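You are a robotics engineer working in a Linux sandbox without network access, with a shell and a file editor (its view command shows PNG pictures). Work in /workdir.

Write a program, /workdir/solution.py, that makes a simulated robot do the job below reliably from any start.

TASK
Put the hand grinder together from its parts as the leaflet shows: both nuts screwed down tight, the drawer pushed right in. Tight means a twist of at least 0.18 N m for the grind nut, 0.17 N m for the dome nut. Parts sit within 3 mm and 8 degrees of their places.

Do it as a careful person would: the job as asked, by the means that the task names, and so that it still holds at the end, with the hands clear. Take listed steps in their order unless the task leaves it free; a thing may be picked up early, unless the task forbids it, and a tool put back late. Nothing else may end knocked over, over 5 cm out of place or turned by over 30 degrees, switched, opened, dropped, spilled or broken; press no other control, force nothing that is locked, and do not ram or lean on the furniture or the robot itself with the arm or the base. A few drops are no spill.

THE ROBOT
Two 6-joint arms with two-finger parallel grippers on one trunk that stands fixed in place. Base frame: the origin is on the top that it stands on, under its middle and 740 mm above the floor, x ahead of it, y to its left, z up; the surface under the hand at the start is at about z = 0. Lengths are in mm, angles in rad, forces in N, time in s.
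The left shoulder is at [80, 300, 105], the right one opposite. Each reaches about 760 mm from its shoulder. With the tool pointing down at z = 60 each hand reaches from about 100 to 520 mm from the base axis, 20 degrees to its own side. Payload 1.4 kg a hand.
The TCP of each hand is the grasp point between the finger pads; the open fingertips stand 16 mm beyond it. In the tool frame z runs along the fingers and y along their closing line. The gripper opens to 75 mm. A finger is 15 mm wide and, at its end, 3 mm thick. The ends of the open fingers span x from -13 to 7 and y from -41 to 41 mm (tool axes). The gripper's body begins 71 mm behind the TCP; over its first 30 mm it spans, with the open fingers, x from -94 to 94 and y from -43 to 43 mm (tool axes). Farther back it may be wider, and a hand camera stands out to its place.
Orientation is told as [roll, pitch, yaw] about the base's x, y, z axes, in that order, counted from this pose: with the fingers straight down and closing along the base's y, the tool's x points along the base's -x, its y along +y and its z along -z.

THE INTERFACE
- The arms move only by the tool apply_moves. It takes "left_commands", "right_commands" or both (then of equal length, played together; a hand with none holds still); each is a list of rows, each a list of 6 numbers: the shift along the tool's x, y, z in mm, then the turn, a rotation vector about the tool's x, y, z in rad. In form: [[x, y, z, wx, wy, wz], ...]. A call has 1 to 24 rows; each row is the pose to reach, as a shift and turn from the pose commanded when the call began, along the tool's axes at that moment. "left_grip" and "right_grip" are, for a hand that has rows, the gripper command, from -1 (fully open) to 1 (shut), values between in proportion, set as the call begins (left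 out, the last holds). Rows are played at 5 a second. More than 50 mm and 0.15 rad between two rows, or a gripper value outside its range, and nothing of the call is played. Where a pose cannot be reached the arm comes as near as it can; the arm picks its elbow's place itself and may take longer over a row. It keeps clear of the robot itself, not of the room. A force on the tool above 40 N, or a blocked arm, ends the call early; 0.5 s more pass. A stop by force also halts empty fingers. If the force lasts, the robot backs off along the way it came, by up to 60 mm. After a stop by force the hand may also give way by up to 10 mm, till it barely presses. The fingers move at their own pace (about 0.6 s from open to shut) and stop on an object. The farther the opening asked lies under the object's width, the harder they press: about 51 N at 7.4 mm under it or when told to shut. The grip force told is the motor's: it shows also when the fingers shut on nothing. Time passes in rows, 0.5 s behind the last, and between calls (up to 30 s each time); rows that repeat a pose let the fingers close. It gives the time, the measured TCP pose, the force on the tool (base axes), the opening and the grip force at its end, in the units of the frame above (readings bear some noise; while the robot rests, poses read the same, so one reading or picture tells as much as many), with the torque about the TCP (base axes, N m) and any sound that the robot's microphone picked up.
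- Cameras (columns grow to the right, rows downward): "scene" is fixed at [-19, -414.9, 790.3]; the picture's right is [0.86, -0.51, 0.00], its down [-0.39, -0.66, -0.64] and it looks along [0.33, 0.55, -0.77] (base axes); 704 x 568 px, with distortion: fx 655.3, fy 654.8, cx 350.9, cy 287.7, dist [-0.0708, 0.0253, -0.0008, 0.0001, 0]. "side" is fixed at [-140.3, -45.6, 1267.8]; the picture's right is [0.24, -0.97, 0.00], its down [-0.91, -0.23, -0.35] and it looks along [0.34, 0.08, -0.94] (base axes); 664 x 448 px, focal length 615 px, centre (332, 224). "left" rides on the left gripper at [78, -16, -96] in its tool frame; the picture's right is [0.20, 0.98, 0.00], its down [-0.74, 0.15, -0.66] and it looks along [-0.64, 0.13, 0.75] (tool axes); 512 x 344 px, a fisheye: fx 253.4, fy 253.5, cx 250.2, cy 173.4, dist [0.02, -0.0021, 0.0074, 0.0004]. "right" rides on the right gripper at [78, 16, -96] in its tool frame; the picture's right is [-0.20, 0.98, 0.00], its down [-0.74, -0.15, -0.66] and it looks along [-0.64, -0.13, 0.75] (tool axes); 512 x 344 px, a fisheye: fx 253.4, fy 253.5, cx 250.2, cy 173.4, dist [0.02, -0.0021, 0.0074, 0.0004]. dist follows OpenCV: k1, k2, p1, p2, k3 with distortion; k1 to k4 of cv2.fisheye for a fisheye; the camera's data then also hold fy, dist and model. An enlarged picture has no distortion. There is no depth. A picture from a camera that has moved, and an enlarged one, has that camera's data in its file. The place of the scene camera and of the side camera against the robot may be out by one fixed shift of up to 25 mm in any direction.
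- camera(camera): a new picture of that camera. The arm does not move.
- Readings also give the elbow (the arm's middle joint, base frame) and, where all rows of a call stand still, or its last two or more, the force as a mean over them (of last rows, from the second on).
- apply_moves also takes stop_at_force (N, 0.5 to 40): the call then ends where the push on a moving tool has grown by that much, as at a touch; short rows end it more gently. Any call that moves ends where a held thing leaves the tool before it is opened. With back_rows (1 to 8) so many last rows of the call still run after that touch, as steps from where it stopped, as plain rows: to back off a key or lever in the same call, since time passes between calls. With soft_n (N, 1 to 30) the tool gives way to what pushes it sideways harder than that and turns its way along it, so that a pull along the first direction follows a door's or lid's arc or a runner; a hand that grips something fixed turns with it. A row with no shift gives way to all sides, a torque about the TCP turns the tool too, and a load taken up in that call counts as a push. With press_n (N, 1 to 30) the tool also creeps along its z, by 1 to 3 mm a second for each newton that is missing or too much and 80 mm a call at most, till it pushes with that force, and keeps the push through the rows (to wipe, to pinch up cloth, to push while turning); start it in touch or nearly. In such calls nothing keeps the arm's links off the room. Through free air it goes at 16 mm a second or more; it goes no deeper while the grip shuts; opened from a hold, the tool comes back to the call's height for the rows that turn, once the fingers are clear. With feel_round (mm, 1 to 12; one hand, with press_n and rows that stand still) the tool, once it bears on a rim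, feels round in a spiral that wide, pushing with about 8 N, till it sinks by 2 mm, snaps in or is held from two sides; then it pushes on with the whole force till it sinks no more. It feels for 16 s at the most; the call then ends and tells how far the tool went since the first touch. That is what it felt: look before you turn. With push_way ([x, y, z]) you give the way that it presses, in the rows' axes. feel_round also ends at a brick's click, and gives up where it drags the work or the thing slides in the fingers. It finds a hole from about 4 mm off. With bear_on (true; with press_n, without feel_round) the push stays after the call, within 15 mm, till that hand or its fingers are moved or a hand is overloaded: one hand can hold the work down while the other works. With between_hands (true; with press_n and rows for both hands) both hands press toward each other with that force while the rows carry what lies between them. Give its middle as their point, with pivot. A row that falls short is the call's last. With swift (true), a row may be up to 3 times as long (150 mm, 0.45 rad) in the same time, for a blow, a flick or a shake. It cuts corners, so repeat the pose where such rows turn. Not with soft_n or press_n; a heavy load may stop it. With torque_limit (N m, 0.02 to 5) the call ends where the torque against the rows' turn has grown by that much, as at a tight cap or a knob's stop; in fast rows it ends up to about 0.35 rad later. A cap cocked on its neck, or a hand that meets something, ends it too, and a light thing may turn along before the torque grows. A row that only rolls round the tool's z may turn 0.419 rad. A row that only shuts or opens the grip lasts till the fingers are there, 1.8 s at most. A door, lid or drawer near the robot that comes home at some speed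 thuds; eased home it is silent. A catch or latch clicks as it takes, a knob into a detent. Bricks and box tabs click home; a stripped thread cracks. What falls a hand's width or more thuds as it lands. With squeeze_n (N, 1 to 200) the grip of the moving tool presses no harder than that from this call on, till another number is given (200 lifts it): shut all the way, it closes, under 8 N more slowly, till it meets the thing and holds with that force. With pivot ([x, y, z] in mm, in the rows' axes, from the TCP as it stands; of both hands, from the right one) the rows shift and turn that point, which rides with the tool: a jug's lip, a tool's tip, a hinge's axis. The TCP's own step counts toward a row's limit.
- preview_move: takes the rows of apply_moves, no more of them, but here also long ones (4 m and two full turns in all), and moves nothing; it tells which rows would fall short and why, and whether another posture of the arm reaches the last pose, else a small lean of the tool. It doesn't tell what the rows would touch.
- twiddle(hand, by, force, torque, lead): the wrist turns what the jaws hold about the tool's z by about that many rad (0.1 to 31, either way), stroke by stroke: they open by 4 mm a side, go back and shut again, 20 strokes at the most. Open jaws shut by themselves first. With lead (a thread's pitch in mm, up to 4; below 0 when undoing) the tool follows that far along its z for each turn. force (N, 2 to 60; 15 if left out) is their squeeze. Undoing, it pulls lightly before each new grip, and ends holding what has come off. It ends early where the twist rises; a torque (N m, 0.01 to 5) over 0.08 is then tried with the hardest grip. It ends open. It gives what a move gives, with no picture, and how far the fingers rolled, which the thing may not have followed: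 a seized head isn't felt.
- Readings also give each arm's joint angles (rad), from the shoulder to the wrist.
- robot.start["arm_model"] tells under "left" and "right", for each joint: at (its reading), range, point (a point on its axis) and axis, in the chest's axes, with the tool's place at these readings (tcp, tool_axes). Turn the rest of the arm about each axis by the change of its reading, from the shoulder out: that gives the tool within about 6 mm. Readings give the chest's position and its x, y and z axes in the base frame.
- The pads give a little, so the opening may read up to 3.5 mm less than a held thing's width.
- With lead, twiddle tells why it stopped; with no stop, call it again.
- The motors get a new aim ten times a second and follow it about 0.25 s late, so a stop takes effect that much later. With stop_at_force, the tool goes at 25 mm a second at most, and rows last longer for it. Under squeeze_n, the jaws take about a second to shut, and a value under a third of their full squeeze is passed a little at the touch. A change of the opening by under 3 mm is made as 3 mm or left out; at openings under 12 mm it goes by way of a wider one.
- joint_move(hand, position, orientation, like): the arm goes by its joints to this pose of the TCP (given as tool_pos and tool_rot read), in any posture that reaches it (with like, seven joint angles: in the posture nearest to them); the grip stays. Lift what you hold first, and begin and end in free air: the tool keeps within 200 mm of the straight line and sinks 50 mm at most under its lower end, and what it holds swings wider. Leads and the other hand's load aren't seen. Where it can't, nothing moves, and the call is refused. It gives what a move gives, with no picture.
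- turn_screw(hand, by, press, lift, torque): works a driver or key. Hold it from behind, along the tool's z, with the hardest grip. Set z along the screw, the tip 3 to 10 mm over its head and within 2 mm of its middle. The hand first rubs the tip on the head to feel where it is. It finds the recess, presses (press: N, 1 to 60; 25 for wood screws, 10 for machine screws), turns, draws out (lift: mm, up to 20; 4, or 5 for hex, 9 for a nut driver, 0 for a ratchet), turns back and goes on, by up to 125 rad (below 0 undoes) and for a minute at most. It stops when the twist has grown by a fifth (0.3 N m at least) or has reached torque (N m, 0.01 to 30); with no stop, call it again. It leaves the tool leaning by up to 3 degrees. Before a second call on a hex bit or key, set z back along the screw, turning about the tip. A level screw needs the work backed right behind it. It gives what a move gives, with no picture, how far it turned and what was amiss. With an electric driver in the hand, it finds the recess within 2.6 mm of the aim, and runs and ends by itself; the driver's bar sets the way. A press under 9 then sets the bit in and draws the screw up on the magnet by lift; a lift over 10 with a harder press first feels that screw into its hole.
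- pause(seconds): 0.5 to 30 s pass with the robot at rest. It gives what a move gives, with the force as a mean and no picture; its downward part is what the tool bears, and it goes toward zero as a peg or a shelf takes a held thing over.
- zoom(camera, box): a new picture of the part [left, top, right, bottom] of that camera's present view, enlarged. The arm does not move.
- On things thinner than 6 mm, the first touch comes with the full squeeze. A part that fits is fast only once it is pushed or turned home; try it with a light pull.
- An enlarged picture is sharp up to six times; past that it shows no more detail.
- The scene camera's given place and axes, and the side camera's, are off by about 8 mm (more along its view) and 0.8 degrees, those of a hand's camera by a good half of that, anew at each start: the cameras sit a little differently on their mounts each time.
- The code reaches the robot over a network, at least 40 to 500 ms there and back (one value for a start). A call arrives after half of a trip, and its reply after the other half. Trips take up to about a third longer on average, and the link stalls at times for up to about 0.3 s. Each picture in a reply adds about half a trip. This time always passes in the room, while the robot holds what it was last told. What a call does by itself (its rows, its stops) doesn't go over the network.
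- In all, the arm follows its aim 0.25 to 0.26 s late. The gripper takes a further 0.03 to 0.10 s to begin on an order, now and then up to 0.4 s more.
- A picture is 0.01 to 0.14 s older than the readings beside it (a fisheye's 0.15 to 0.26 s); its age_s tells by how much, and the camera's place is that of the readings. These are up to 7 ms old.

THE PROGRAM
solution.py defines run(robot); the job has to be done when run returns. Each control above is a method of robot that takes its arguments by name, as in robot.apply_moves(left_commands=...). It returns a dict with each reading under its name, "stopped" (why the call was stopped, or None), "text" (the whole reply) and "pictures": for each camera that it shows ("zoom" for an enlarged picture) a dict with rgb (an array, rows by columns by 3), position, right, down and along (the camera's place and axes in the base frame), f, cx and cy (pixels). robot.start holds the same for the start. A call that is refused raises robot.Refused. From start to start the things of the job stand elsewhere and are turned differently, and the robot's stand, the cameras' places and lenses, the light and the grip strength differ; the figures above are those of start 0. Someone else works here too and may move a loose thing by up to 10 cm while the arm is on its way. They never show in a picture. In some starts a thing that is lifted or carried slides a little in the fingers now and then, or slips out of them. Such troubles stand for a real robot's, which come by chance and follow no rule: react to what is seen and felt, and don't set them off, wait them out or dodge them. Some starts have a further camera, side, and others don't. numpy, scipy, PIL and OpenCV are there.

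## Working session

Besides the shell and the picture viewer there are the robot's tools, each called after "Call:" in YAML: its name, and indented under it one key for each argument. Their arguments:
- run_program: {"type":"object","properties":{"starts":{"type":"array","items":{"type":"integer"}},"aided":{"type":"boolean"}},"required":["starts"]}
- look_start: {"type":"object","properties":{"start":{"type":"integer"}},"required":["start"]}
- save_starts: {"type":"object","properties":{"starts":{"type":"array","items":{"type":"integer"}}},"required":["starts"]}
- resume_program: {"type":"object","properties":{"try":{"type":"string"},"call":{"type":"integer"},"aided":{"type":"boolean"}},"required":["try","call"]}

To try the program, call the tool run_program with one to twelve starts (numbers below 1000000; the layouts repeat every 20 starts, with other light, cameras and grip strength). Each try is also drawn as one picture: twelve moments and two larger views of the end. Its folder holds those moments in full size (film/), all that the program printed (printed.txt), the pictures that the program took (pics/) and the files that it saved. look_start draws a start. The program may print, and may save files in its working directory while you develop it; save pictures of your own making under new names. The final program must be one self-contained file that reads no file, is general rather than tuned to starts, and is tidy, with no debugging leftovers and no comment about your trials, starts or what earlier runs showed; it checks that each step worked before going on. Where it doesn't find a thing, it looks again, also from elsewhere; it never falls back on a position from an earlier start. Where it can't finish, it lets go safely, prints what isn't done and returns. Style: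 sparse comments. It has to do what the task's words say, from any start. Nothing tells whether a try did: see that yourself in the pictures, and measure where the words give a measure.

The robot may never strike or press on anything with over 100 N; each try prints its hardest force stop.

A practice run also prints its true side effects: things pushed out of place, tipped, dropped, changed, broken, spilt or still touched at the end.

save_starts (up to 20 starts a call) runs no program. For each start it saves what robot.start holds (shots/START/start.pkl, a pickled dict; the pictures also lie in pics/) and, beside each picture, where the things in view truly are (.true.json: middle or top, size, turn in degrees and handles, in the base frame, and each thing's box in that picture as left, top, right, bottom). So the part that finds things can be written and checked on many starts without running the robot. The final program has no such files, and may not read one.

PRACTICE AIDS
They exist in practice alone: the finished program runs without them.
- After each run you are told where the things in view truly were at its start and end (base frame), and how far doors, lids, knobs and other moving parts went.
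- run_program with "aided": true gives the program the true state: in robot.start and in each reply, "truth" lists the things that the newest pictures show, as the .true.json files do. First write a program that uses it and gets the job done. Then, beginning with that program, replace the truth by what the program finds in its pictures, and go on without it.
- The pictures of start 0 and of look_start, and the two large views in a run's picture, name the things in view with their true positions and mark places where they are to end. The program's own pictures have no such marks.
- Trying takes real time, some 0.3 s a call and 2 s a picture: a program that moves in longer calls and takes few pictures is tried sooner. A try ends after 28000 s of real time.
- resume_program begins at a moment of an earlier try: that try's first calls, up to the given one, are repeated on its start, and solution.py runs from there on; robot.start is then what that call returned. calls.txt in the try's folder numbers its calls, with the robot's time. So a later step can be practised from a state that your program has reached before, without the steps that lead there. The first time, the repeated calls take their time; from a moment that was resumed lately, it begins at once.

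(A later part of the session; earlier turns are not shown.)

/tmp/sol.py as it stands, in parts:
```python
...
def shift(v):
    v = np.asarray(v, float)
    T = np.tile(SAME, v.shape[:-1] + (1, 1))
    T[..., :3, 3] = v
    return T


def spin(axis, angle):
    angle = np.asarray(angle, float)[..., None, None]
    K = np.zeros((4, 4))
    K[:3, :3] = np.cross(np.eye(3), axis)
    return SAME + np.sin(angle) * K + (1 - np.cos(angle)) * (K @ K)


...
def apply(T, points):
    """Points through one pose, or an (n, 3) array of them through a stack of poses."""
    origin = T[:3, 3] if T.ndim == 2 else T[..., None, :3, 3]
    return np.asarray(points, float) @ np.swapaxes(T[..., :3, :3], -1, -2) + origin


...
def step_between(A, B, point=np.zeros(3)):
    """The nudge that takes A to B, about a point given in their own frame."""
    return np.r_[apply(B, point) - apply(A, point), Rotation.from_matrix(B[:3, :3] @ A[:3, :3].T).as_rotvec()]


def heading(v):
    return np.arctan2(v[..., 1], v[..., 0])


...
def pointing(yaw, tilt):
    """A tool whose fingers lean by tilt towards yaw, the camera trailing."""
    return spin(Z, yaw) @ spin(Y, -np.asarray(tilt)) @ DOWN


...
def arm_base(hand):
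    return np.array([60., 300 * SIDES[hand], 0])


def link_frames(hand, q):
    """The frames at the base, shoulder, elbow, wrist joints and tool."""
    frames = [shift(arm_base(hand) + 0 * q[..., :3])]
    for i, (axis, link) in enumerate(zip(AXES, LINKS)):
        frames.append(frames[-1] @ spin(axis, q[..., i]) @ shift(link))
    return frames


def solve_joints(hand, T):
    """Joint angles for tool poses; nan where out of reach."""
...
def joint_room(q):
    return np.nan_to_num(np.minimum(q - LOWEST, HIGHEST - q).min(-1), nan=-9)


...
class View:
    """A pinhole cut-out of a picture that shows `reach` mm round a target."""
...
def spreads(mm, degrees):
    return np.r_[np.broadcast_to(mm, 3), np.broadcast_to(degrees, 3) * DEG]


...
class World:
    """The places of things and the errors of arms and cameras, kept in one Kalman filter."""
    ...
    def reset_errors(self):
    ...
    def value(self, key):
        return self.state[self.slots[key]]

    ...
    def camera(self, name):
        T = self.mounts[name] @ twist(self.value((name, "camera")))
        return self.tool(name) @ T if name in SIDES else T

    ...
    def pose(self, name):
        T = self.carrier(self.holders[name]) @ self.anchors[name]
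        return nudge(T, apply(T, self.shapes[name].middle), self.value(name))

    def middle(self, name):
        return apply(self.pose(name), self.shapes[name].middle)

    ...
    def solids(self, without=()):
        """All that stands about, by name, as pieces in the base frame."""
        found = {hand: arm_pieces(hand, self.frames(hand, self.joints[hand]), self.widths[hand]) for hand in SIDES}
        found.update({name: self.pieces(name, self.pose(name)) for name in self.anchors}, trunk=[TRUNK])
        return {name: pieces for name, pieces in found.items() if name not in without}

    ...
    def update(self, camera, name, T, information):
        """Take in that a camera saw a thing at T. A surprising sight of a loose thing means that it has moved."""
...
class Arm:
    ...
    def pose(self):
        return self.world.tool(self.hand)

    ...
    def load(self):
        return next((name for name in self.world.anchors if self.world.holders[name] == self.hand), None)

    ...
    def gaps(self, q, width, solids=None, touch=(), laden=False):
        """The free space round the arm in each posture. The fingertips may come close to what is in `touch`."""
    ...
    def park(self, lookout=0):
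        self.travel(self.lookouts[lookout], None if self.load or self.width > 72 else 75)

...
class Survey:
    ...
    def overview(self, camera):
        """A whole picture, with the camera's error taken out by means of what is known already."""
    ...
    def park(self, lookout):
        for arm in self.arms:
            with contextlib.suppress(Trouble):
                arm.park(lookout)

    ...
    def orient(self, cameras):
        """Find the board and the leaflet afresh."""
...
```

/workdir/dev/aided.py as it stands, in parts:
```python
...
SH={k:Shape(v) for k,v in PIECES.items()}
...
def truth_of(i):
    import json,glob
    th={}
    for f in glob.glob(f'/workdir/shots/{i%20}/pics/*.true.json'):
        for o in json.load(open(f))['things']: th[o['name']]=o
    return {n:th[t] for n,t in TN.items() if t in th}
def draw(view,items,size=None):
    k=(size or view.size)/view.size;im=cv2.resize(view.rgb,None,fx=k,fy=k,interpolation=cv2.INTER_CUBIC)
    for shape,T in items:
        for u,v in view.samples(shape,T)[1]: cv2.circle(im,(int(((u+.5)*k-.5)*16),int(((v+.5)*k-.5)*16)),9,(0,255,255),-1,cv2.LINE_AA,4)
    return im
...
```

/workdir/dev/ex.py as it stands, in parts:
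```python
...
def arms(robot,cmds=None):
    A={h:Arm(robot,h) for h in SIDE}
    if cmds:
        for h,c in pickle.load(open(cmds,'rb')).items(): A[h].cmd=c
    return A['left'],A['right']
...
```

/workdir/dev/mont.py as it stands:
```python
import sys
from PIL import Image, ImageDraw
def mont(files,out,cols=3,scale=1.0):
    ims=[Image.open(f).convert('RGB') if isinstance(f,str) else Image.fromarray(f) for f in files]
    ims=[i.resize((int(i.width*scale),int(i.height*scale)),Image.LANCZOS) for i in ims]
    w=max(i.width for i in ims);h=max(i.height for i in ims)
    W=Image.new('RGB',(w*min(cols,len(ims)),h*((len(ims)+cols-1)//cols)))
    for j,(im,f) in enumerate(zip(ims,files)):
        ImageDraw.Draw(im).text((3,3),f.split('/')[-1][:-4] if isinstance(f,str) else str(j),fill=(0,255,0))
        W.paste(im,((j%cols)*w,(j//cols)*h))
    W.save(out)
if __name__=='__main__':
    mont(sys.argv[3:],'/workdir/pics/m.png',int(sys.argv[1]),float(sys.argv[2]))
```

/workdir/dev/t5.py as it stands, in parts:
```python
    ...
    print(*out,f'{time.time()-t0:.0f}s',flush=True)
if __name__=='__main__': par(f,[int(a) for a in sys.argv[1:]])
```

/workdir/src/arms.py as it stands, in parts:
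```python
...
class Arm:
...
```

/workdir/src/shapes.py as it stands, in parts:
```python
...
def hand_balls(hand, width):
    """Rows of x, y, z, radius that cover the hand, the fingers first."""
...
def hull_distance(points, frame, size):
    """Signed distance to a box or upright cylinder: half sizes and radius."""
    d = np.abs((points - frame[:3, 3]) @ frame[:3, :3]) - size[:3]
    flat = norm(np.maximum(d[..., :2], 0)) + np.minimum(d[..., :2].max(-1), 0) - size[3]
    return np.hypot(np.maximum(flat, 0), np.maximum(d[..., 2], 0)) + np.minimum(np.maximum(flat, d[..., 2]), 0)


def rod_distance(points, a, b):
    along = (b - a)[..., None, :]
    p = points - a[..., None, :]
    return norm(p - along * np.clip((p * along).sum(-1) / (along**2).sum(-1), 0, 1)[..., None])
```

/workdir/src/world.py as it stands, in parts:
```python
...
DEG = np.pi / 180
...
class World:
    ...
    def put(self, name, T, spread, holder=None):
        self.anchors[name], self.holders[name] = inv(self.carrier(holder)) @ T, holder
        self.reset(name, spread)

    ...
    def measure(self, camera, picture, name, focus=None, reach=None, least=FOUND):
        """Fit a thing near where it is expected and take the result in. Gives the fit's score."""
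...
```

View /workdir/runs/037_start48/tr/01.jpg

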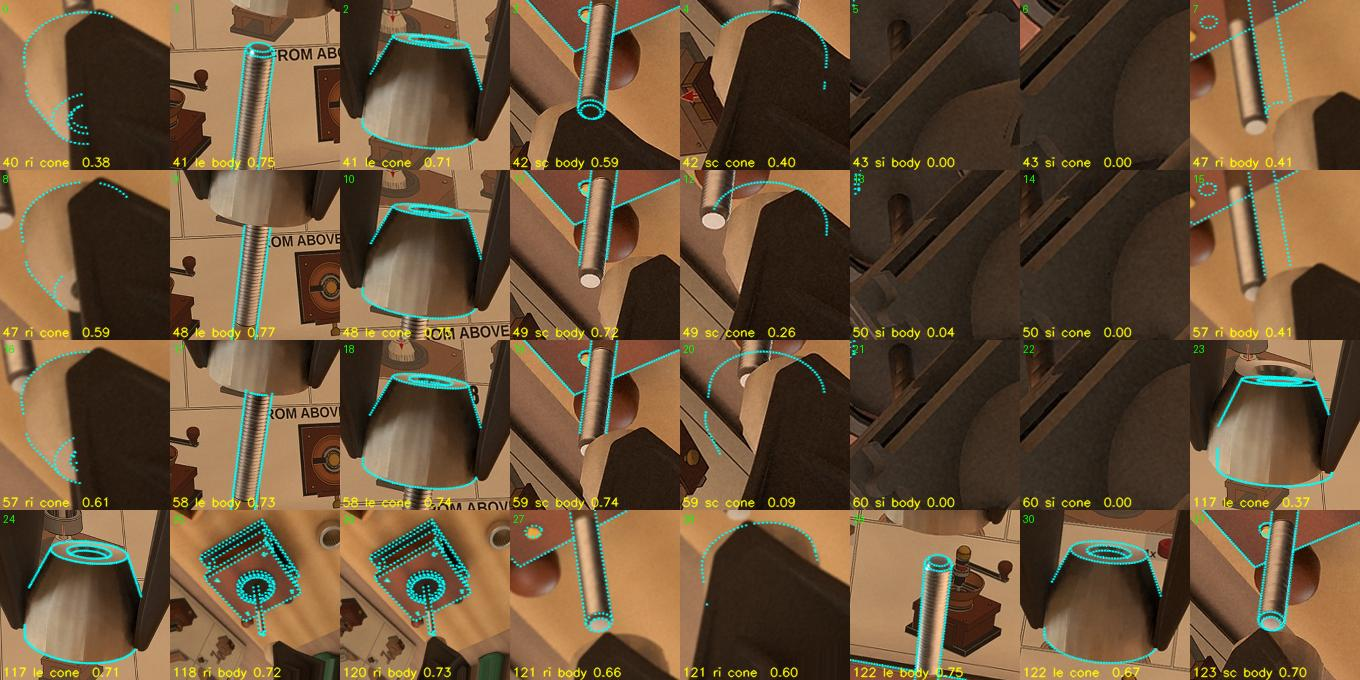

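View /workdir/runs/037_start48/tr/00.jpg

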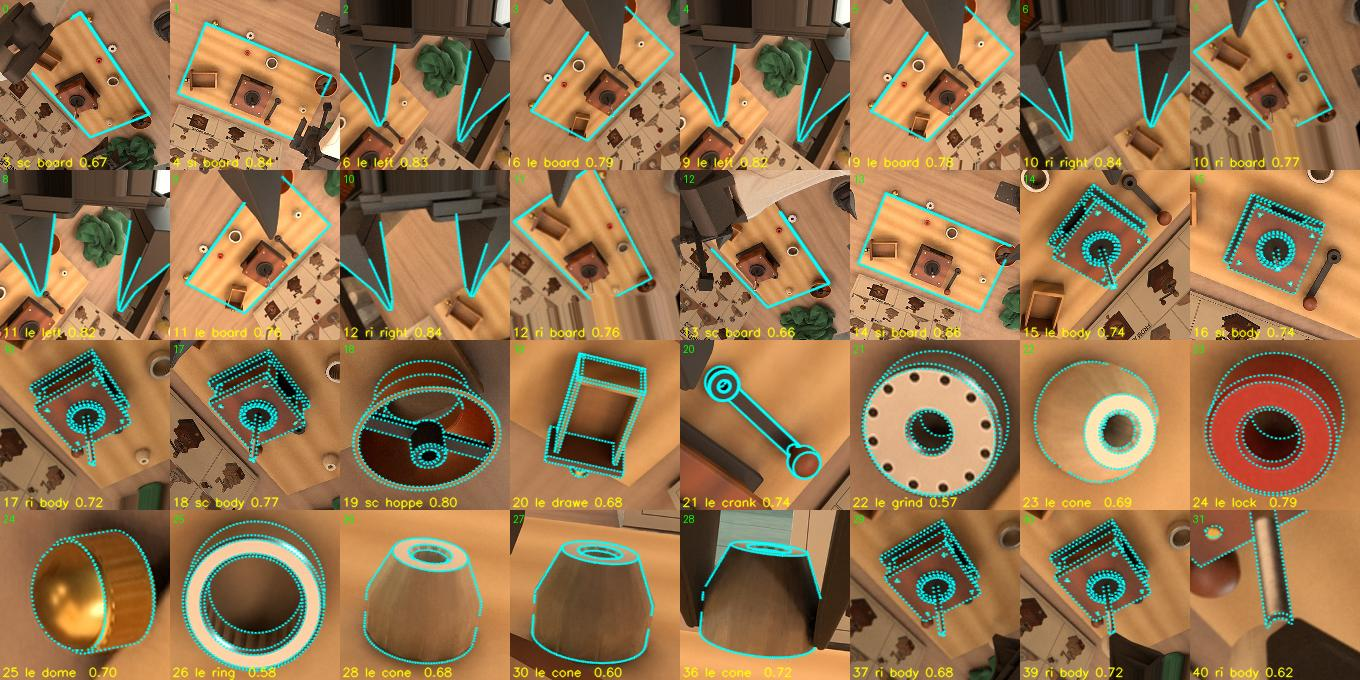

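```bash
cd /workdir && cat > dev/sm.py <<'E'
# summary of a batch: python3 dev/sm.py 037
import sys,glob,re
for d in sorted(glob.glob(f'/workdir/runs/{sys.argv[1]}*')):
    t=open(d+'/log.txt').read();out=[]
    for st in t.split('#### step ')[1:]:
        k=st.split()[0];L=st.split('\n');c=lambda p:sum(l.startswith(p) for l in L)
        x=''.join(f'{a}{c(p)}' for a,p,n in(('g','grip ',1),('p','peck',1),('T','Trying',0),('x','rejected',0),('s','stroke',0),('u','shove',0)) if c(p)>n)
        if x: out.append(k+':'+x)
    print(d.split('start')[1],*out,'OK' if t.rstrip().endswith('pushed in') and 'Stopped' not in t else 'FAIL@'+k,re.findall(r'cpu (\d+)',t)[-1])
E
python3 dev/sm.py 037; python3 - <<'E'
import glob,re,numpy as np,collections
D=collections.defaultdict(list)
for d in glob.glob('/workdir/runs/037*'):
    if d.endswith(('48','50')): continue
    hand=None
    for l in open(d+'/log.txt'):
        if l.startswith('grip '): hand='left' if ' left ' in l else 'right';n=l[5:9]
        if l.startswith('sight'):
            c=l.split()[1];v=[float(x) for x in re.findall(r'-?\d+\.\d*(?:e[-+]\d+)?',l)];D[n,'own' if c==hand else 'other' if c in('left','right') else 'fixed'].append(v)
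for k in sorted(D):
    a=np.array(D[k]);print(k,len(a),'seen',(a[:,0]>.42).mean().round(1),(a[:,2]>.42).mean().round(1),'surp',*[np.percentile(a[a[:,i]>.42,i+1],[50,90,100]).round() if (a[:,i]>.42).any() else 0 for i in(0,2)],'unc',np.median(a[:,-1]))
E
```

```text
37 1:g2 3:T8 FAIL@3 99
38 1:p2 3:T8 FAIL@3 102
40 3:T8 FAIL@3 125
41 1:g2p6 5:s19 8:g2 10:s20 11:g2p2 OK 211
43 1:T8 FAIL@1 84
44 2:g3p2T1 3:T8 FAIL@3 111
46 FAIL@0 84
47 1:g2T1 3:p2 5:s20 7:T8 FAIL@7 127
48 1:p31T1 3:g8T6 FAIL@3 107
50 1:g3p17T1 2:g2T1 3:T8 FAIL@3 298
51 2:T7 3:p2 5:s20 9:g2 10:s23 OK 278
('cone', 'fixed') 8 seen 0.1 0.4 surp [22. 22. 22.] [26. 35. 38.] unc 2.05
('cone', 'other') 16 seen 1.0 0.8 surp [ 4. 11. 33.] [ 1.  2. 12.] unc 2.12
('cone', 'own') 16 seen 1.0 1.0 surp [ 4. 11. 16.] [ 2.  4. 32.] unc 0.58
('cran', 'fixed') 7 seen 0.4 0.6 surp [0. 1. 1.] [2. 5. 6.] unc 0.78
('cran', 'other') 4 seen 0.5 0.5 surp [2. 3. 3.] [1. 1. 1.] unc 1.425
('cran', 'own') 4 seen 1.0 1.0 surp [1. 1. 1.] [1. 5. 7.] unc 0.9299999999999999
('dome', 'fixed') 8 seen 0.4 0.6 surp [1. 1. 1.] [1. 2. 3.] unc 0.925
('dome', 'other') 4 seen 0.2 0.5 surp [3. 3. 3.] [5. 6. 6.] unc 1.5299999999999998
('dome', 'own') 4 seen 0.5 1.0 surp [1. 1. 1.] [ 4. 10. 12.] unc 1.165
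('draw', 'fixed') 9 seen 1.0 0.9 surp [4. 5. 7.] [ 5. 18. 20.] unc 0.73
('draw', 'other') 5 seen 1.0 1.0 surp [1. 2. 2.] [ 2. 15. 15.] unc 1.5
('draw', 'own') 5 seen 0.4 1.0 surp [3. 4. 5.] [12. 25. 32.] unc 0.84
('grin', 'fixed') 2 seen 0.5 0.5 surp [0. 0. 0.] [3. 3. 3.] unc 0.89
('grin', 'other') 6 seen 0.8 0.8 surp [1. 3. 4.] [ 2.  9. 11.] unc 1.53
('grin', 'own') 6 seen 1.0 1.0 surp [ 3. 12. 13.] [2. 8. 9.] unc 0.575
('hopp', 'fixed') 5 seen 0.6 0.8 surp [3. 4. 4.] [3. 4. 4.] unc 0.82
('hopp', 'other') 8 seen 0.8 0.9 surp [0. 4. 8.] [1. 2. 3.] unc 1.455
('hopp', 'own') 8 seen 0.9 1.0 surp [2. 3. 4.] [2. 5. 7.] unc 0.655
('lock', 'fixed') 2 seen 0.5 0.5 surp [1. 1. 1.] [10. 10. 10.] unc 0.92
('lock', 'other') 6 seen 0.8 0.8 surp [0. 1. 2.] [0. 4. 6.] unc 1.3599999999999999
('lock', 'own') 6 seen 1.0 1.0 surp [ 6. 13. 17.] [0. 0. 0.] unc 0.545
('ring', 'fixed') 8 seen 0.2 0.4 surp [2. 3. 4.] [2. 2. 2.] unc 0.825
('ring', 'other') 16 seen 0.6 0.9 surp [1. 3. 4.] [1. 2. 5.] unc 1.935
('ring', 'own') 16 seen 1.0 1.0 surp [ 6. 15. 23.] [4. 6. 9.] unc 0.545
```

```bash
cd /workdir && dev/lg 037_start48 3 4 | grep -vE "^(low|body|unsure|at grip|Try)" | head -34; echo; dev/lg 037_start44 2 3 | head -12; echo; dev/lg 037_start47 1 2 | head -8;  dev/lg 037_start50 2 3 | head -8;  dev/lg 037_start50 1 2 | grep -A10 -m1 "^sight"
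```

```text
#### step 3 fit ('hopper',) call 248 cpu 107
grip hopper left 1.05 0.14 1.05 phi 40.0 tilt 39.99 20
inspect hopper 0.31 0.2 True 18.92
found hopper scene 0.86 [282.37 329.45 14.52] 0.09
grip hopper left 1.06 0.15 1.06 phi 40.0 tilt 40.0 20
inspect hopper 0.36 0.22 True 2.88
found hopper scene 0.86 [282.24 329.4 14.41] 0.09
grip hopper left 1.06 0.15 1.06 phi 40.0 tilt 39.99 20
inspect hopper 0.34 0.22 True 2.74
found hopper scene 0.86 [282.12 329.37 14.3] 0.08
grip hopper left 1.06 0.15 1.06 phi 40.0 tilt 40.0 20
inspect hopper 0.36 0.44 True 17.79
grip hopper left 1.08 0.17 1.08 phi 40.0 tilt 40.03 20
inspect hopper 0.83 0.81 True 14.17
width 19.4
in hand left 0.7 0.03 [14.98 0.04 25.24] 0.93
sight right [0.6 2.62 0.76 3.23] [-2.49 -1.45 102.96] 1.93
sight left [0.74 12.99 0.69 21.47] [-1.73 -2.54 102.3] 0.77
sight scene [0.63 87.24 0.8 73.84] [-17.37 11.98 82.25] 6.77
sight side [0. 73.84 0. 73.84] [-17.37 11.98 82.25] 6.77
sight right [0.43 63.33 0.75 26.45] [8.57 -9.24 84.81] 3.29
sight left [0.55 0.84 0.71 24.27] [17.28 -13.47 93.2] 0.91
sight scene [0.43 60.71 0.76 49.39] [4.04 -6.41 76.84] 6.61
sight side [0. 49.39 0. 49.39] [4.04 -6.41 76.84] 6.61
peck [0. 0.] 54.5 [55.76 1.84 0.01 0.04]
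seat hopper right [0.66 0.27] [0. 11.18 6.98 1.98] 3.5
seat hopper left [0. 0.] [0. 11.18 6.98 1.98] 3.5
seat hopper scene [0.66 0.23] [0. 11.18 6.98 1.98] 3.5
seat hopper side [0.74 0.] [0. 11.18 6.98 1.98] 3.5
seat hopper right [0.51 0.18] [45.68 9.6 6.98 2.18] 3.5
seat hopper left [0.38 0.15] [45.68 9.6 6.98 2.18] 3.5
seat hopper scene [0.41 0.14] [45.68 9.6 6.98 2.18] 3.5
seat hopper side [0.79 0.] [45.68 9.6 6.98 2.18] 3.5
grip hopper right 0.73 0.29 0.73 phi 40.0 tilt 43.34 20

#### step 2 fit ('ring burr',) call 58 cpu 92
grip ring burr left 0.78 0.12 0.78 phi 40.0 tilt 39.98 44.0
inspect ring burr 0.97 0.85 True 0.89
low look 0.8 0.73 [-1.58 -0.84 -0.04 0. -0. 0.02]
at grip [0.55 0.16 12.75 -0.01 0. -0.02]
width 0.0
Trying again: the ring burr was not gripped
grip ring burr right 0.93 0.28 0.93 phi 40.0 tilt 40.28 44.0
inspect ring burr 0.98 0.88 True 0.88
low look 0.77 1.61 [-1.7 -1.39 0.03 0. 0.01 -0.02]
at grip [-0.95 1.04 0.05 0. 0. -0.]
width 43.0

#### step 1 fit ('cone burr',) call 28 cpu 80
grip cone burr right 1.67 0.72 1.67 phi 40.0 tilt 40.0 29.0
inspect cone burr 0.42 0.14 False 0.2
Trying again: the cone burr is not where it was
found cone burr right 0.61 [237.73 -129.4 20.99] 0.01
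grip cone burr right 1.74 0.79 1.74 phi 40.0 tilt 40.01 29.0
inspect cone burr 0.36 0.66 True 1.07
low look 0.67 1.1 [-0.28 -0.92 0.08 0. -0. 0.]
#### step 2 fit ('ring burr',) call 249 cpu 285
grip ring burr left 0.94 0.29 0.94 phi 40.0 tilt 36.58 44.0
inspect ring burr 0.45 0.13 False 1.96
Trying again: the ring burr is not where it was
found ring burr right 0.78 [273.42 385.8 10.02] 0.01
grip ring burr left 0.96 0.31 0.96 phi 40.0 tilt 40.01 44.0
inspect ring burr 0.82 0.82 True 1.02
low look 0.71 4.21 [-0.27 0.86 -0.38 0.01 -0. 0.]
sight left [0.65 1.87 0.38 1.87] [0.88 0.02 117.04] 6.75
sight right [0.59 7.26 0.62 3.25] [2.8 5.84 102.98] 2.02
sight scene [0. 3.25 0. 3.25] [2.8 5.84 102.98] 2.02
sight side [0.54 2.01 0.19 2.01] [2.65 5.77 102.97] 2.0
sight left [0.69 0.88 0.25 0.88] [-0.22 -0.07 105.61] 2.1
sight right [0.77 42.63 0.61 0.81] [-2.23 0.54 105.57] 3.4
sight scene [0. 0.81 0. 0.81] [-2.23 0.54 105.57] 3.4
sight side [0.61 1.66 0.2 1.66] [-0.33 0.63 105.56] 1.96
peck [0. 0.] 92.5 [100.19 2.74 0.02 0.]
sight left [0.68 1.1 0.31 1.1] [-0.3 -0.71 107.13] 2.35
sight right [0.64 41.46 0.67 0.33] [-1.79 -0.91 106.77] 3.62
```

```bash
cd /workdir/dev && grep -m2 "found hopper\|found body" ../runs/037_start48/log.txt; cat > rp.py <<'E'
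from aided import *
import job,json,glob
from job import *
def ck(run,k):
    d=glob.glob(f'/workdir/runs/{run}*')[0];J,n,_=pickle.load(open(f'{d}/ck{k}.pkl','rb'));J.world.shapes.update(SH);return J
def pic(run,call):
    d=glob.glob(f'/workdir/runs/{run}*')[0];C=[int(l.split()[0]) for l in open(d+'/calls.txt') if l.split()[3] in('zoom','camera')]
    F=[f for f in sorted(glob.glob(d+'/pics/*.json'),key=lambda f:int(f.split('/')[-1].split('_')[0])) if '/000_' not in f]
    f=F[C.index(call)-len(C)];P=json.load(open(f));P['rgb']=cv2.imread(f[:-4]+'png')[...,::-1].copy();return P
E
python3 - <<'E'
from rp import *
for s in (48,50,41,51,44,40):
    w=ck(f'037_start{s}',1).world
    for c in w.mounts:
        if c not in SIDES: print(s,c,w.mounts[c][:3,3],w.value((c,'camera'))/spreads(1,1),(np.sqrt(np.diag(w.doubt))[w.slots[c,'camera']]/spreads(1,1)).round(1))
w=ck('037_start48',1).world
print(w.middle('hopper'),w.middle('body'),w.middle('board'))
P=pic('037_start48',42);print({k:v for k,v in P.items() if k!='rgb'})
T=w.pose('body');v=View(P,w.camera('scene'),apply(T,(0,0,150)),45,400);v2=View(pic('037_start48',18),w.camera('scene'),apply(T,(0,0,150)),45,400);v3=View(pic('037_start48',49),w.camera('scene'),apply(T,(0,0,150)),45,400)
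mont([draw(x,[(SH['body'],T)]) for x in(v2,v,v3)],'../pics/m.png',3)
E
```

```text
found body left 0.77 [409.86  83.44  93.03] 0.04
found hopper scene 0.86 [287.53 342.08  -0.51] 0.07
48 scene [ -28.  -388.8  790.2] [-10.7   10.62  42.53   0.82  -0.23  -0.32] [6.2 5.1 4.8 0.2 0.3 0.3]
48 side [  87.8  -78.1 1315.7] [  8.7    7.2  -13.45  -0.17   0.07   0.21] [5.3 5.5 4.7 0.2 0.2 0.4]
50 scene [-347.2 -274.8  760.8] [  4.11 -10.03  18.12   0.2    0.29   0.08] [5.  2.2 2.9 0.1 0.3 0.2]
50 side [ 323.4 -155.5 1064.6] [10.9  -0.86  4.82  0.35 -0.11 -0.06] [3.2 2.8 2.2 0.1 0.1 0.3]
41 scene [-208.7 -478.   630.5] [ -2.01  -6.14 -12.14   0.24   0.45  -0.38] [8.  6.6 6.1 0.3 0.4 0.3]
41 side [ 354.5  301.4 1350.9] [ -7.37 -12.78  -4.96  -0.35   0.07  -0.47] [4.8 4.6 3.9 0.2 0.2 0.4]
51 scene [-171.7 -567.1 1083.1] [ -7.14  12.39 -11.49  -0.2   -0.16  -0.  ] [6.  4.2 3.9 0.2 0.3 0.3]
51 side [ 70.6 158.2 943.5] [14.26 17.03 -6.09  0.32  0.13  0.08] [3.9 3.8 2.6 0.2 0.2 0.3]
44 scene [ -78.7 -393.9  813.9] [ -6.16  -9.45 -12.53   0.25   0.03   0.2 ] [5.  3.7 3.5 0.2 0.3 0.3]
44 side [ -82.2  -70.7 1303.5] [ 5.48  9.94 -4.99  0.2  -0.48  0.11] [5.1 4.7 4.2 0.2 0.2 0.4]
40 scene [-222.8 -419.7  635.3] [-11.55  -6.58 -28.95   0.08   0.21  -0.16] [7.5 4.2 4.  0.2 0.4 0.3]
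40 side [ -19.7  -74.7 1302.6] [  8.87   8.53 -15.21   0.4    0.12  -0.73] [4.3 4.  3.1 0.1 0.2 0.3]
[287.65 342.06  -0.5 ] [409.73  83.76  93.04] [365.18  67.01   4.99]
{'position': [-28.0, -388.8, 790.2], 'right': [0.8206, -0.5716, 0.0], 'down': [-0.4396, -0.6311, -0.6392], 'along': [0.3653, 0.5245, -0.7691], 'f': 3405.6, 'cx': -97.5, 'cy': 632.5, 'age_s': 0.051}
```

View /workdir/pics/m.png

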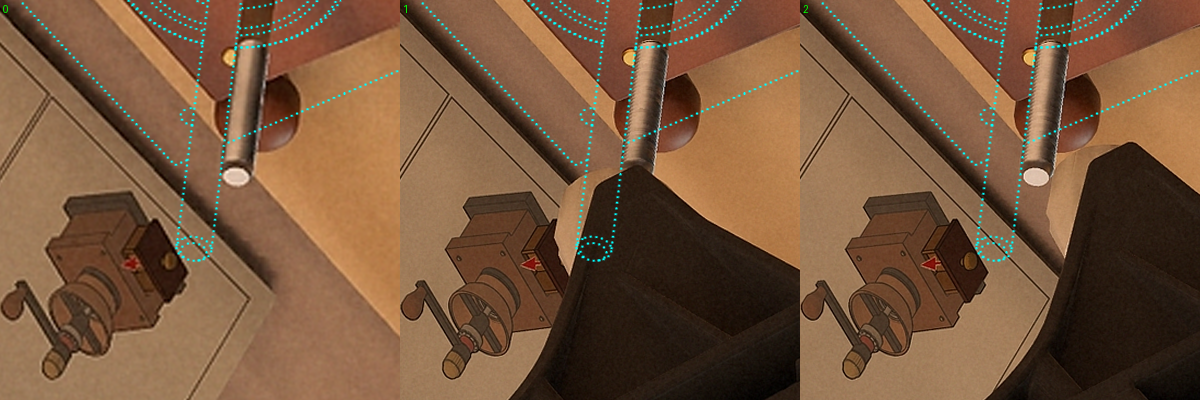

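```bash
cd /workdir/dev && python3 - <<'E'
from aided import *
for n in ('board','leaflet','body','drawer','hopper'): print(n,[tuple(int(x) for x in truth_of(i)[n]['size']) for i in range(20) if n in truth_of(i)] if n=='board' else {tuple(truth_of(i)[n]['size']) for i in range(20) if n in truth_of(i)})
E
```

```text
board [(500, 280, 10), (500, 280, 10), (500, 280, 10), (500, 280, 10), (500, 280, 10), (500, 280, 10), (500, 280, 10), (500, 280, 10), (500, 280, 10), (500, 280, 10), (500, 280, 10), (500, 280, 10), (500, 280, 10), (500, 280, 10), (500, 280, 10), (500, 280, 10), (500, 280, 10), (500, 280, 10), (500, 280, 10), (500, 280, 10)]
leaflet {(420.0, 193.0, 265.0)}
body {(126.0, 119.0, 166.0)}
drawer {(72.0, 117.0, 41.0)}
hopper {(87.0, 87.0, 52.0)}
```

```bash
cd /workdir/dev && python3 - <<'E'
from rp import *
w=ck('037_start48',1).world;ims=[]
for k in w.slots:
    if k[0] in SIDES and len(k)==2: print(k,(w.value(k)/(DEG if k[1]=='joints' else spreads(1,1))).round(1))
for c,n in(('left',11),('right',12),('scene',13)):
    v=View(pic('037_start48',n),w.camera(c),w.middle('board'),340,450);ims.append(draw(v,[(SH[k],w.pose(k)) for k in('board','body','hopper')]))
mont(ims,'../pics/m.png',3)
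E
```

```text
('right', 'camera') [-4.1 -3.4  1.2 -0.2 -0.1 -0.2]
('left', 'camera') [-2.4 -3.8  7.1  0.2  0.1 -0.3]
('left', 'joints') [ 1.  -1.2 -0.8 -2.8 -0.1  4.3]
('left', 'base') [-5.5 -1.1 -3.4  0.5 -0.3  0. ]
('left', 'tool') [ 0.9  1.1 -0.4 -0.1  0.   0.1]
('left', 'wander') [ 0.2  0.3 -0.1 -0.1  0.   0.1]
('right', 'joints') [ 0.8  0.5  0.3  0.5  1.3 -1.5]
('right', 'base') [ 3.9 -2.6  0.8 -0.2  1.   0. ]
('right', 'tool') [-0.2  0.2  0.1  0.1 -0.1 -0.1]
('right', 'wander') [-0.   0.1  0.   0.1 -0.  -0. ]
```

View /workdir/pics/m.png

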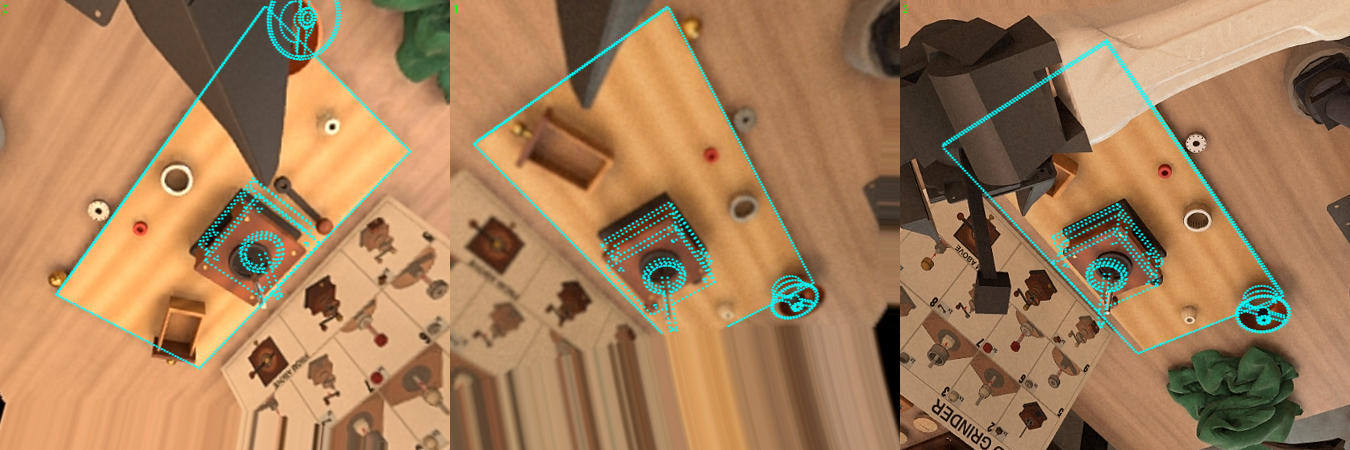

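```bash
cd /workdir/dev && cat > r1.py <<'E'
from rp import *
import world
R='037_start48';J=ck(R,0);w=J.world;S=J.survey;q=[]
w.picture=lambda c,*a:pic(R,q.pop(0))
u=w.update
def up(c,n,T,I,*a):
    d=step_between(w.pose(n),T,w.shapes[n].middle);r=u(c,n,T,I,*a);print(c,n,(d/spreads(1,1)).round(1),'sd',(np.sqrt(np.diag(np.linalg.inv(I+1e-9*np.eye(6))))/spreads(1,1)).round(1),round(w.surprise),(w.value(('scene','camera'))/spreads(1,1)).round(1));return r
w.update=up
q+=[9,10];S.orient(['left','right']);q+=[11,12,13,14]
for c in sorted(w.lenses): S.overview(c)
w.put('body',shift((399,65,10))@spin(Z,-94*DEG),spreads([8,8,.2],[.1,.1,3]))
for c,n in(('left',15),('side',16),('right',17),('scene',18)): w.measure(c,pic(R,n),'body')
E
python3 r1.py | sed 's/  */ /g'
```

```text
left left [-7.2 1.7 5. 0.4 0. -0.3] sd [0.2 0.1 0.2 0.2 0.2 0.2] 9 [0. 0. 0. 0. 0. 0.]
left board [-0.4 0.2 3.4 -6.2 6.6 -0.7] sd [0.3 0.6 1. 0.4 0.4 0.1] 10 [0. 0. 0. 0. 0. 0.]
right right [ 0.7 -4.9 1.6 0.3 -0.2 -0.1] sd [0.2 0.1 0.2 0.3 0.2 0.2] 3 [0. 0. 0. 0. 0. 0.]
right board [-6.8 6.1 23.3 2.1 -2.3 -2. ] sd [0.4 0.5 1.3 0.3 0.9 0.1] 5 [0. 0. 0. 0. 0. 0.]
left left [-0.3 -0.1 0.5 0.1 -0.1 -0.1] sd [0.2 0.1 0.2 0.2 0.2 0.2] 1 [0. 0. 0. 0. 0. 0.]
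left board [ 0.9 0.1 4.1 -0. 0.1 0. ] sd [0.3 0.6 0.9 0.4 0.4 0.2] 6 [0. 0. 0. 0. 0. 0.]
right right [ 0. -0. 0. 0.1 0.1 0. ] sd [0.2 0.1 0.2 0.2 0.2 0.2] 0 [0. 0. 0. 0. 0. 0.]
right board [-0.2 0.8 -0.8 0.1 -0.9 -0. ] sd [0.4 0.4 1.4 0.3 0.9 0.1] 1 [0. 0. 0. 0. 0. 0.]
scene board [ 10.6 8.9 -19.7 0.5 0.5 -0.2] sd [1.6 4.4 3.4 0.6 0.5 0.3] 2 [ -5.1 -3. -22.2 -0. 0.2 -0.4]
side board [ 6.3 14.1 -14. 0.9 0.4 0.8] sd [0.6 0.5 3.3 0.7 0.9 0.1] 3 [ -2.7 -4.6 -20.9 -0. 0.1 -0.6]
left body [ 6. 1.1 1.1 -0.1 0.1 0.2] sd [0.2 0.2 0.4 0.1 0.1 0.1] 1 [ -4.8 -3.3 -22.1 -0.1 0.1 -0.6]
side body [-1.2 1. 2.8 -0.6 -0.4 -0.3] sd [0.3 0.2 1.2 0.1 0.1 0.1] 3 [ -5.6 -3.2 -22.2 -0. 0.1 -0.6]
right body [-0.4 1.1 -0.3 -0.2 -0.2 -0. ] sd [0.2 0.3 0.5 0.1 0.1 0.1] 1 [ -5.5 -3.3 -22.1 -0. 0.1 -0.6]
scene body [-3.2 -3. 6.9 -0.7 0.7 -0.5] sd [0.3 0.3 0.5 0.1 0.1 0.1] 8 [ -4.8 9.7 -17.4 0.6 0.1 -0.8]
```

```bash
cd /workdir && cat > solution.py <<'E'
import sys;sys.path.insert(0,'/workdir/dev')
from aided import *
def run(robot):
    w=World(robot);A=[Arm(w,h) for h in SIDES]
    for a in A: a.park()
    a=A[0];rng=np.random.default_rng(int(robot.start['left_tool_pos'][0]*10));out=[];sol=w.solids()
    for kind in ['own']*500+['trunk']*150+['right']*250:
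        while 1:
            N=300
            if kind=='own': r=rng.uniform(60,280,N);az=rng.uniform(-1.3,.2,N);p=np.c_[60+r*np.cos(az),300+r*np.sin(az),rng.uniform(15,200,N)]
            elif kind=='trunk': p=np.c_[rng.uniform(60,220,N),rng.uniform(-120,150,N),rng.uniform(15,200,N)]
            else: p=np.c_[rng.uniform(150,450,N),rng.uniform(-280,0,N),rng.uniform(15,300,N)]
            T=shift(p)@pointing(heading(p-arm_base('left'))+rng.uniform(-1.2,1.2,N),rng.uniform(-.6,1.1,N))@spin(Z,rng.uniform(-1.5,1.5,N))
            q=solve_joints('left',T);q=q[joint_room(q)>.08]
            g={k:a.gaps(q,45,{k:sol.get(k,[])}) for k in('own','trunk','right')}
            ok=(g[kind]>-25)&(g[kind]<45)&(a.gaps(q,45,{'x':[]})>(-25 if kind=='own' else 10))
            if kind!='own': ok&=g[kind]<g['own']
            if ok.any(): q=q[ok][0];break
        q0=solve_joints('left',a.command);via=np.array([q[0] if kind!='right' else -.3,.3,1.3,1.3,0,0]);
        path=np.vstack([np.linspace(q0,via,5)[1:],np.linspace(via,q,6)[1:],[q]])
        rows=[step_between(SAME,inv(a.command)@T).tolist() for T in link_frames('left',path)[-1]]
        try: out.append((kind,q,robot.preview_move(left_commands=rows)['text']))
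        except robot.Refused as e: out.append((kind,q,'REF '+str(e)))
    pickle.dump((out,w.joints['right']),open('pv.pkl','wb'))
E
```

```text
(no output)
```

Call:
run_program:
  starts: [5]
  aided: true

```text
start 5: the program ran to its end; ended at 162 s after 904 calls; force stops 0; side effects: none; picture: runs/038_start5/film.png
truly, at the start (base frame, mm): hand grinder body middle [384.0, 21.0, 93.0], turned -85.0 degrees; cone burr middle [331.0, 252.0, 21.0], turned -78.0 degrees; ring burr middle [249.0, 7.0, 20.0], turned 43.0 degrees; copper hopper middle [424.0, 227.0, 36.0], turned -85.0 degrees; lock ring middle [311.0, 120.0, 15.0], turned 36.0 degrees; hand grinder crank middle [313.0, -190.0, 28.0], turned 81.0 degrees; hand grinder drawer middle [431.0, -141.0, 31.0], turned -85.0 degrees; grind nut middle [255.0, -92.0, 15.0], turned -85.0 degrees; dome nut middle [228.0, -182.0, 20.0], turned 118.0 degrees; green staff t-shirt middle [349.0, 478.0, 40.0], its own corners (two of the hem, then the upper outer ends) [[426.0, 378.0, 2.0], [228.0, 478.0, 2.0], [236.0, 462.0, 19.0], [401.0, 486.0, 1.0]], the middle of its top edge [270.0, 524.0, 11.0], 14% lying open; grinder parts board middle [346.0, 17.0, 5.0], turned -85.0 degrees; grinder leaflet middle [623.0, 18.0, 133.0], turned -83.0 degrees
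truly, at the end (base frame, mm): hand grinder body middle [384.0, 21.0, 93.0], turned -85.0 degrees; cone burr middle [331.0, 252.0, 21.0], turned -78.0 degrees; ring burr middle [249.0, 7.0, 20.0], turned 43.0 degrees; copper hopper middle [424.0, 227.0, 36.0], turned -85.0 degrees; lock ring middle [311.0, 120.0, 15.0], turned 36.0 degrees; hand grinder crank middle [313.0, -190.0, 28.0], turned 81.0 degrees; hand grinder drawer middle [431.0, -141.0, 31.0], turned -85.0 degrees; grind nut middle [255.0, -92.0, 15.0], turned -85.0 degrees; dome nut middle [228.0, -182.0, 20.0], turned 118.0 degrees; green staff t-shirt middle [349.0, 478.0, 40.0], its own corners (two of the hem, then the upper outer ends) [[426.0, 378.0, 2.0], [228.0, 478.0, 2.0], [236.0, 462.0, 19.0], [401.0, 486.0, 1.0]], the middle of its top edge [270.0, 524.0, 11.0], 14% lying open
```

```bash
cd /workdir/dev && python3 - <<'E'
from aided import *
import re,collections
D,qr=pickle.load(open('../runs/038_start5/pv.pkl','rb'))
C=collections.Counter((k,re.sub(r'[-\d.]+','#',(re.findall(r'row 10: [^;]*',t) or [t[:25]])[0])) for k,q,t in D)
for x in C.most_common(14): print(x)
print([t for k,q,t in D if k=='right' and 'short' in t][0][:700])
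print([t for k,q,t in D if k=='own' and 'short' in t][1][:700])
E
```

```text
(('own', 'every row is in reach'), 317)
(('own', 'left hand would fall shor'), 183)
(('right', 'left hand would fall shor'), 135)
(('right', 'every row is in reach'), 115)
(('trunk', 'left hand would fall shor'), 111)
(('trunk', 'every row is in reach'), 39)
left hand would fall short: row 7, 9, 10 (row 7: joint 6 at its end (1 is at the shoulder); short by 52.0 mm and 3.56 rad; no clear posture reaches the last pose from here; it does with the tool turned by [-0.105, -0.209, 0.122] rad about the base axes)
left hand would fall short: row 9, 10 (row 9: the arm would meet the robot's body; short by 5.0 mm and 0.017 rad; no clear posture reaches the last pose from here; it does with the tool turned by [0.122, 0.506, 0.035] rad about the base axes)
```

```bash
cd /workdir/dev && cat > pv.py <<'E'
from aided import *
import re,collections
D,qr=pickle.load(open('../runs/038_start5/pv.pkl','rb'))
K=np.array([k for k,q,t in D]);Q=np.array([q for k,q,t in D])
why=np.array(['ok' if t.startswith('every') else 'path' if 'no clear posture' not in t else 'no' for k,q,t in D])
from rp import ck
J=ck('037_start51',1);w=J.world;w.reset_errors();w.joints['right']=qr;a=J.arms[0];sol=w.solids()
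G={k:a.gaps(Q,75,{k:sol.get(k,[])}) for k in('own','trunk','right')}
if __name__=='__main__':
  print(collections.Counter((k,re.sub(r'[-\d.]+','#',t.split('(row')[1].split(';')[0])) for k,q,t in D if '(row' in t).most_common(9))
  for k in G:
    print(k)
    for lo in range(-30,50,10):
        i=(K==k)&(G[k]>=lo)&(G[k]<lo+10);print('  ',lo,*[(x,int((why[i]==x).sum())) for x in('ok','no','path')])
E
python3 pv.py
```

```text
[(('own', ' #: joint # at its end (# is at the shoulder)'), 126), (('trunk', ' #: joint # at its end (# is at the shoulder)'), 110), (('right', ' #: joint # at its end (# is at the shoulder)'), 108), (('own', " #: the arm would meet the robot's body"), 56), (('right', ' #: the arm would meet the other arm'), 27), (('own', ' #: joint #, # at its end (# is at the shoulder)'), 1), (('trunk', " #: the arm would meet the robot's body"), 1)]
own
   -30 ('ok', 6) ('no', 16) ('path', 0)
   -20 ('ok', 19) ('no', 29) ('path', 4)
   -10 ('ok', 40) ('no', 16) ('path', 8)
   0 ('ok', 69) ('no', 7) ('path', 22)
   10 ('ok', 60) ('no', 1) ('path', 26)
   20 ('ok', 55) ('no', 0) ('path', 17)
   30 ('ok', 53) ('no', 0) ('path', 25)
   40 ('ok', 15) ('no', 0) ('path', 8)
trunk
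   -30 ('ok', 1) ('no', 0) ('path', 8)
   -20 ('ok', 3) ('no', 1) ('path', 25)
   -10 ('ok', 7) ('no', 0) ('path', 13)
   0 ('ok', 6) ('no', 0) ('path', 20)
   10 ('ok', 6) ('no', 0) ('path', 15)
   20 ('ok', 5) ('no', 0) ('path', 17)
   30 ('ok', 9) ('no', 0) ('path', 10)
   40 ('ok', 2) ('no', 0) ('path', 2)
right
   -30 ('ok', 0) ('no', 3) ('path', 2)
   -20 ('ok', 3) ('no', 3) ('path', 3)
   -10 ('ok', 9) ('no', 8) ('path', 9)
   0 ('ok', 14) ('no', 8) ('path', 11)
   10 ('ok', 17) ('no', 11) ('path', 16)
   20 ('ok', 32) ('no', 6) ('path', 15)
   30 ('ok', 26) ('no', 2) ('path', 27)
   40 ('ok', 14) ('no', 0) ('path', 11)
```

```bash
cd /workdir/dev && cat > pv2.py <<'E'
from pv import *
from scipy.optimize import minimize
body=np.array(["robot's body" in t and 'no clear' in t for k,q,t in D])
for kind in('own','right'):
    i=(K==kind)&((why!='path'));q=Q[i];y=np.where(why[i]=='ok',1,-1);F=link_frames('left',q);B=hand_balls('left',75);P=apply(F[-1],B[:,:3])
    if kind=='own':
        o=[f[:,:3,3] for f in F];d=np.array([rod_distance(P,o[j],o[j+1])-42 for j in range(3)])-B[:,3];d[:,:,-2:]=99
    else: d=np.array([hull_distance(P,*p.hull) for p in sol['right']])-B[:,3]
    d=d.transpose(1,0,2);m=d.min((1,2));R=collections.defaultdict(lambda:([],[]))
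    for j in range(len(q)):
        r,b=np.unravel_index(d[j].argmin(),d[j].shape);grp='fing' if b<34 else 'rail%d'%B[b,0] if b<50 else 'cam' if b<53 else 'motor'
        R[int(r),grp][int(y[j]<0)].append(int(m[j]))
    for k in sorted(R): print(kind,k,'ok',len(R[k][0]),sorted(R[k][0])[:4],'no',len(R[k][1]),sorted(R[k][1])[-4:])
E
python3 pv2.py
```

```text
own (0, 'cam') ok 50 [-4, -2, 2, 8] no 12 [-2, 1, 2, 20]
own (0, 'fing') ok 23 [8, 8, 16, 20] no 27 [3, 3, 6, 8]
own (0, 'rail-2') ok 30 [-10, -7, -2, 0] no 8 [-8, -6, -2, 0]
own (0, 'rail-27') ok 4 [27, 34, 36, 44] no 1 [-13]
own (0, 'rail-52') ok 1 [52] no 0 []
own (0, 'rail-77') ok 1 [71] no 0 []
own (1, 'cam') ok 158 [-17, -16, -16, -15] no 19 [-4, -3, -1, 6]
own (1, 'fing') ok 4 [25, 70, 71, 91] no 2 [-32, -17]
own (1, 'rail-2') ok 1 [6] no 4 [-10, -8, -7, -4]
own (2, 'cam') ok 7 [68, 69, 77, 78] no 0 []
own (2, 'rail-2') ok 3 [82, 83, 90] no 0 []
own (2, 'rail-27') ok 7 [76, 86, 88, 89] no 0 []
own (2, 'rail-52') ok 17 [60, 89, 90, 90] no 0 []
own (2, 'rail-77') ok 11 [58, 60, 63, 63] no 0 []
right (0, 'cam') ok 5 [-9, 28, 28, 31] no 0 []
right (0, 'fing') ok 14 [-6, 3, 4, 5] no 0 []
right (0, 'motor') ok 26 [11, 23, 34, 39] no 15 [28, 31, 33, 36]
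right (0, 'rail-2') ok 5 [20, 22, 23, 35] no 0 []
right (0, 'rail-27') ok 1 [29] no 1 [30]
right (0, 'rail-52') ok 2 [-2, 14] no 4 [4, 10, 24, 32]
right (0, 'rail-77') ok 42 [-11, -10, -3, 0] no 13 [14, 14, 19, 35]
right (7, 'cam') ok 14 [1, 6, 7, 7] no 0 []
right (7, 'fing') ok 4 [16, 37, 44, 47] no 0 []
right (7, 'rail-52') ok 0 [] no 1 [1]
right (7, 'rail-77') ok 2 [23, 48] no 7 [-1, 5, 17, 21]
```

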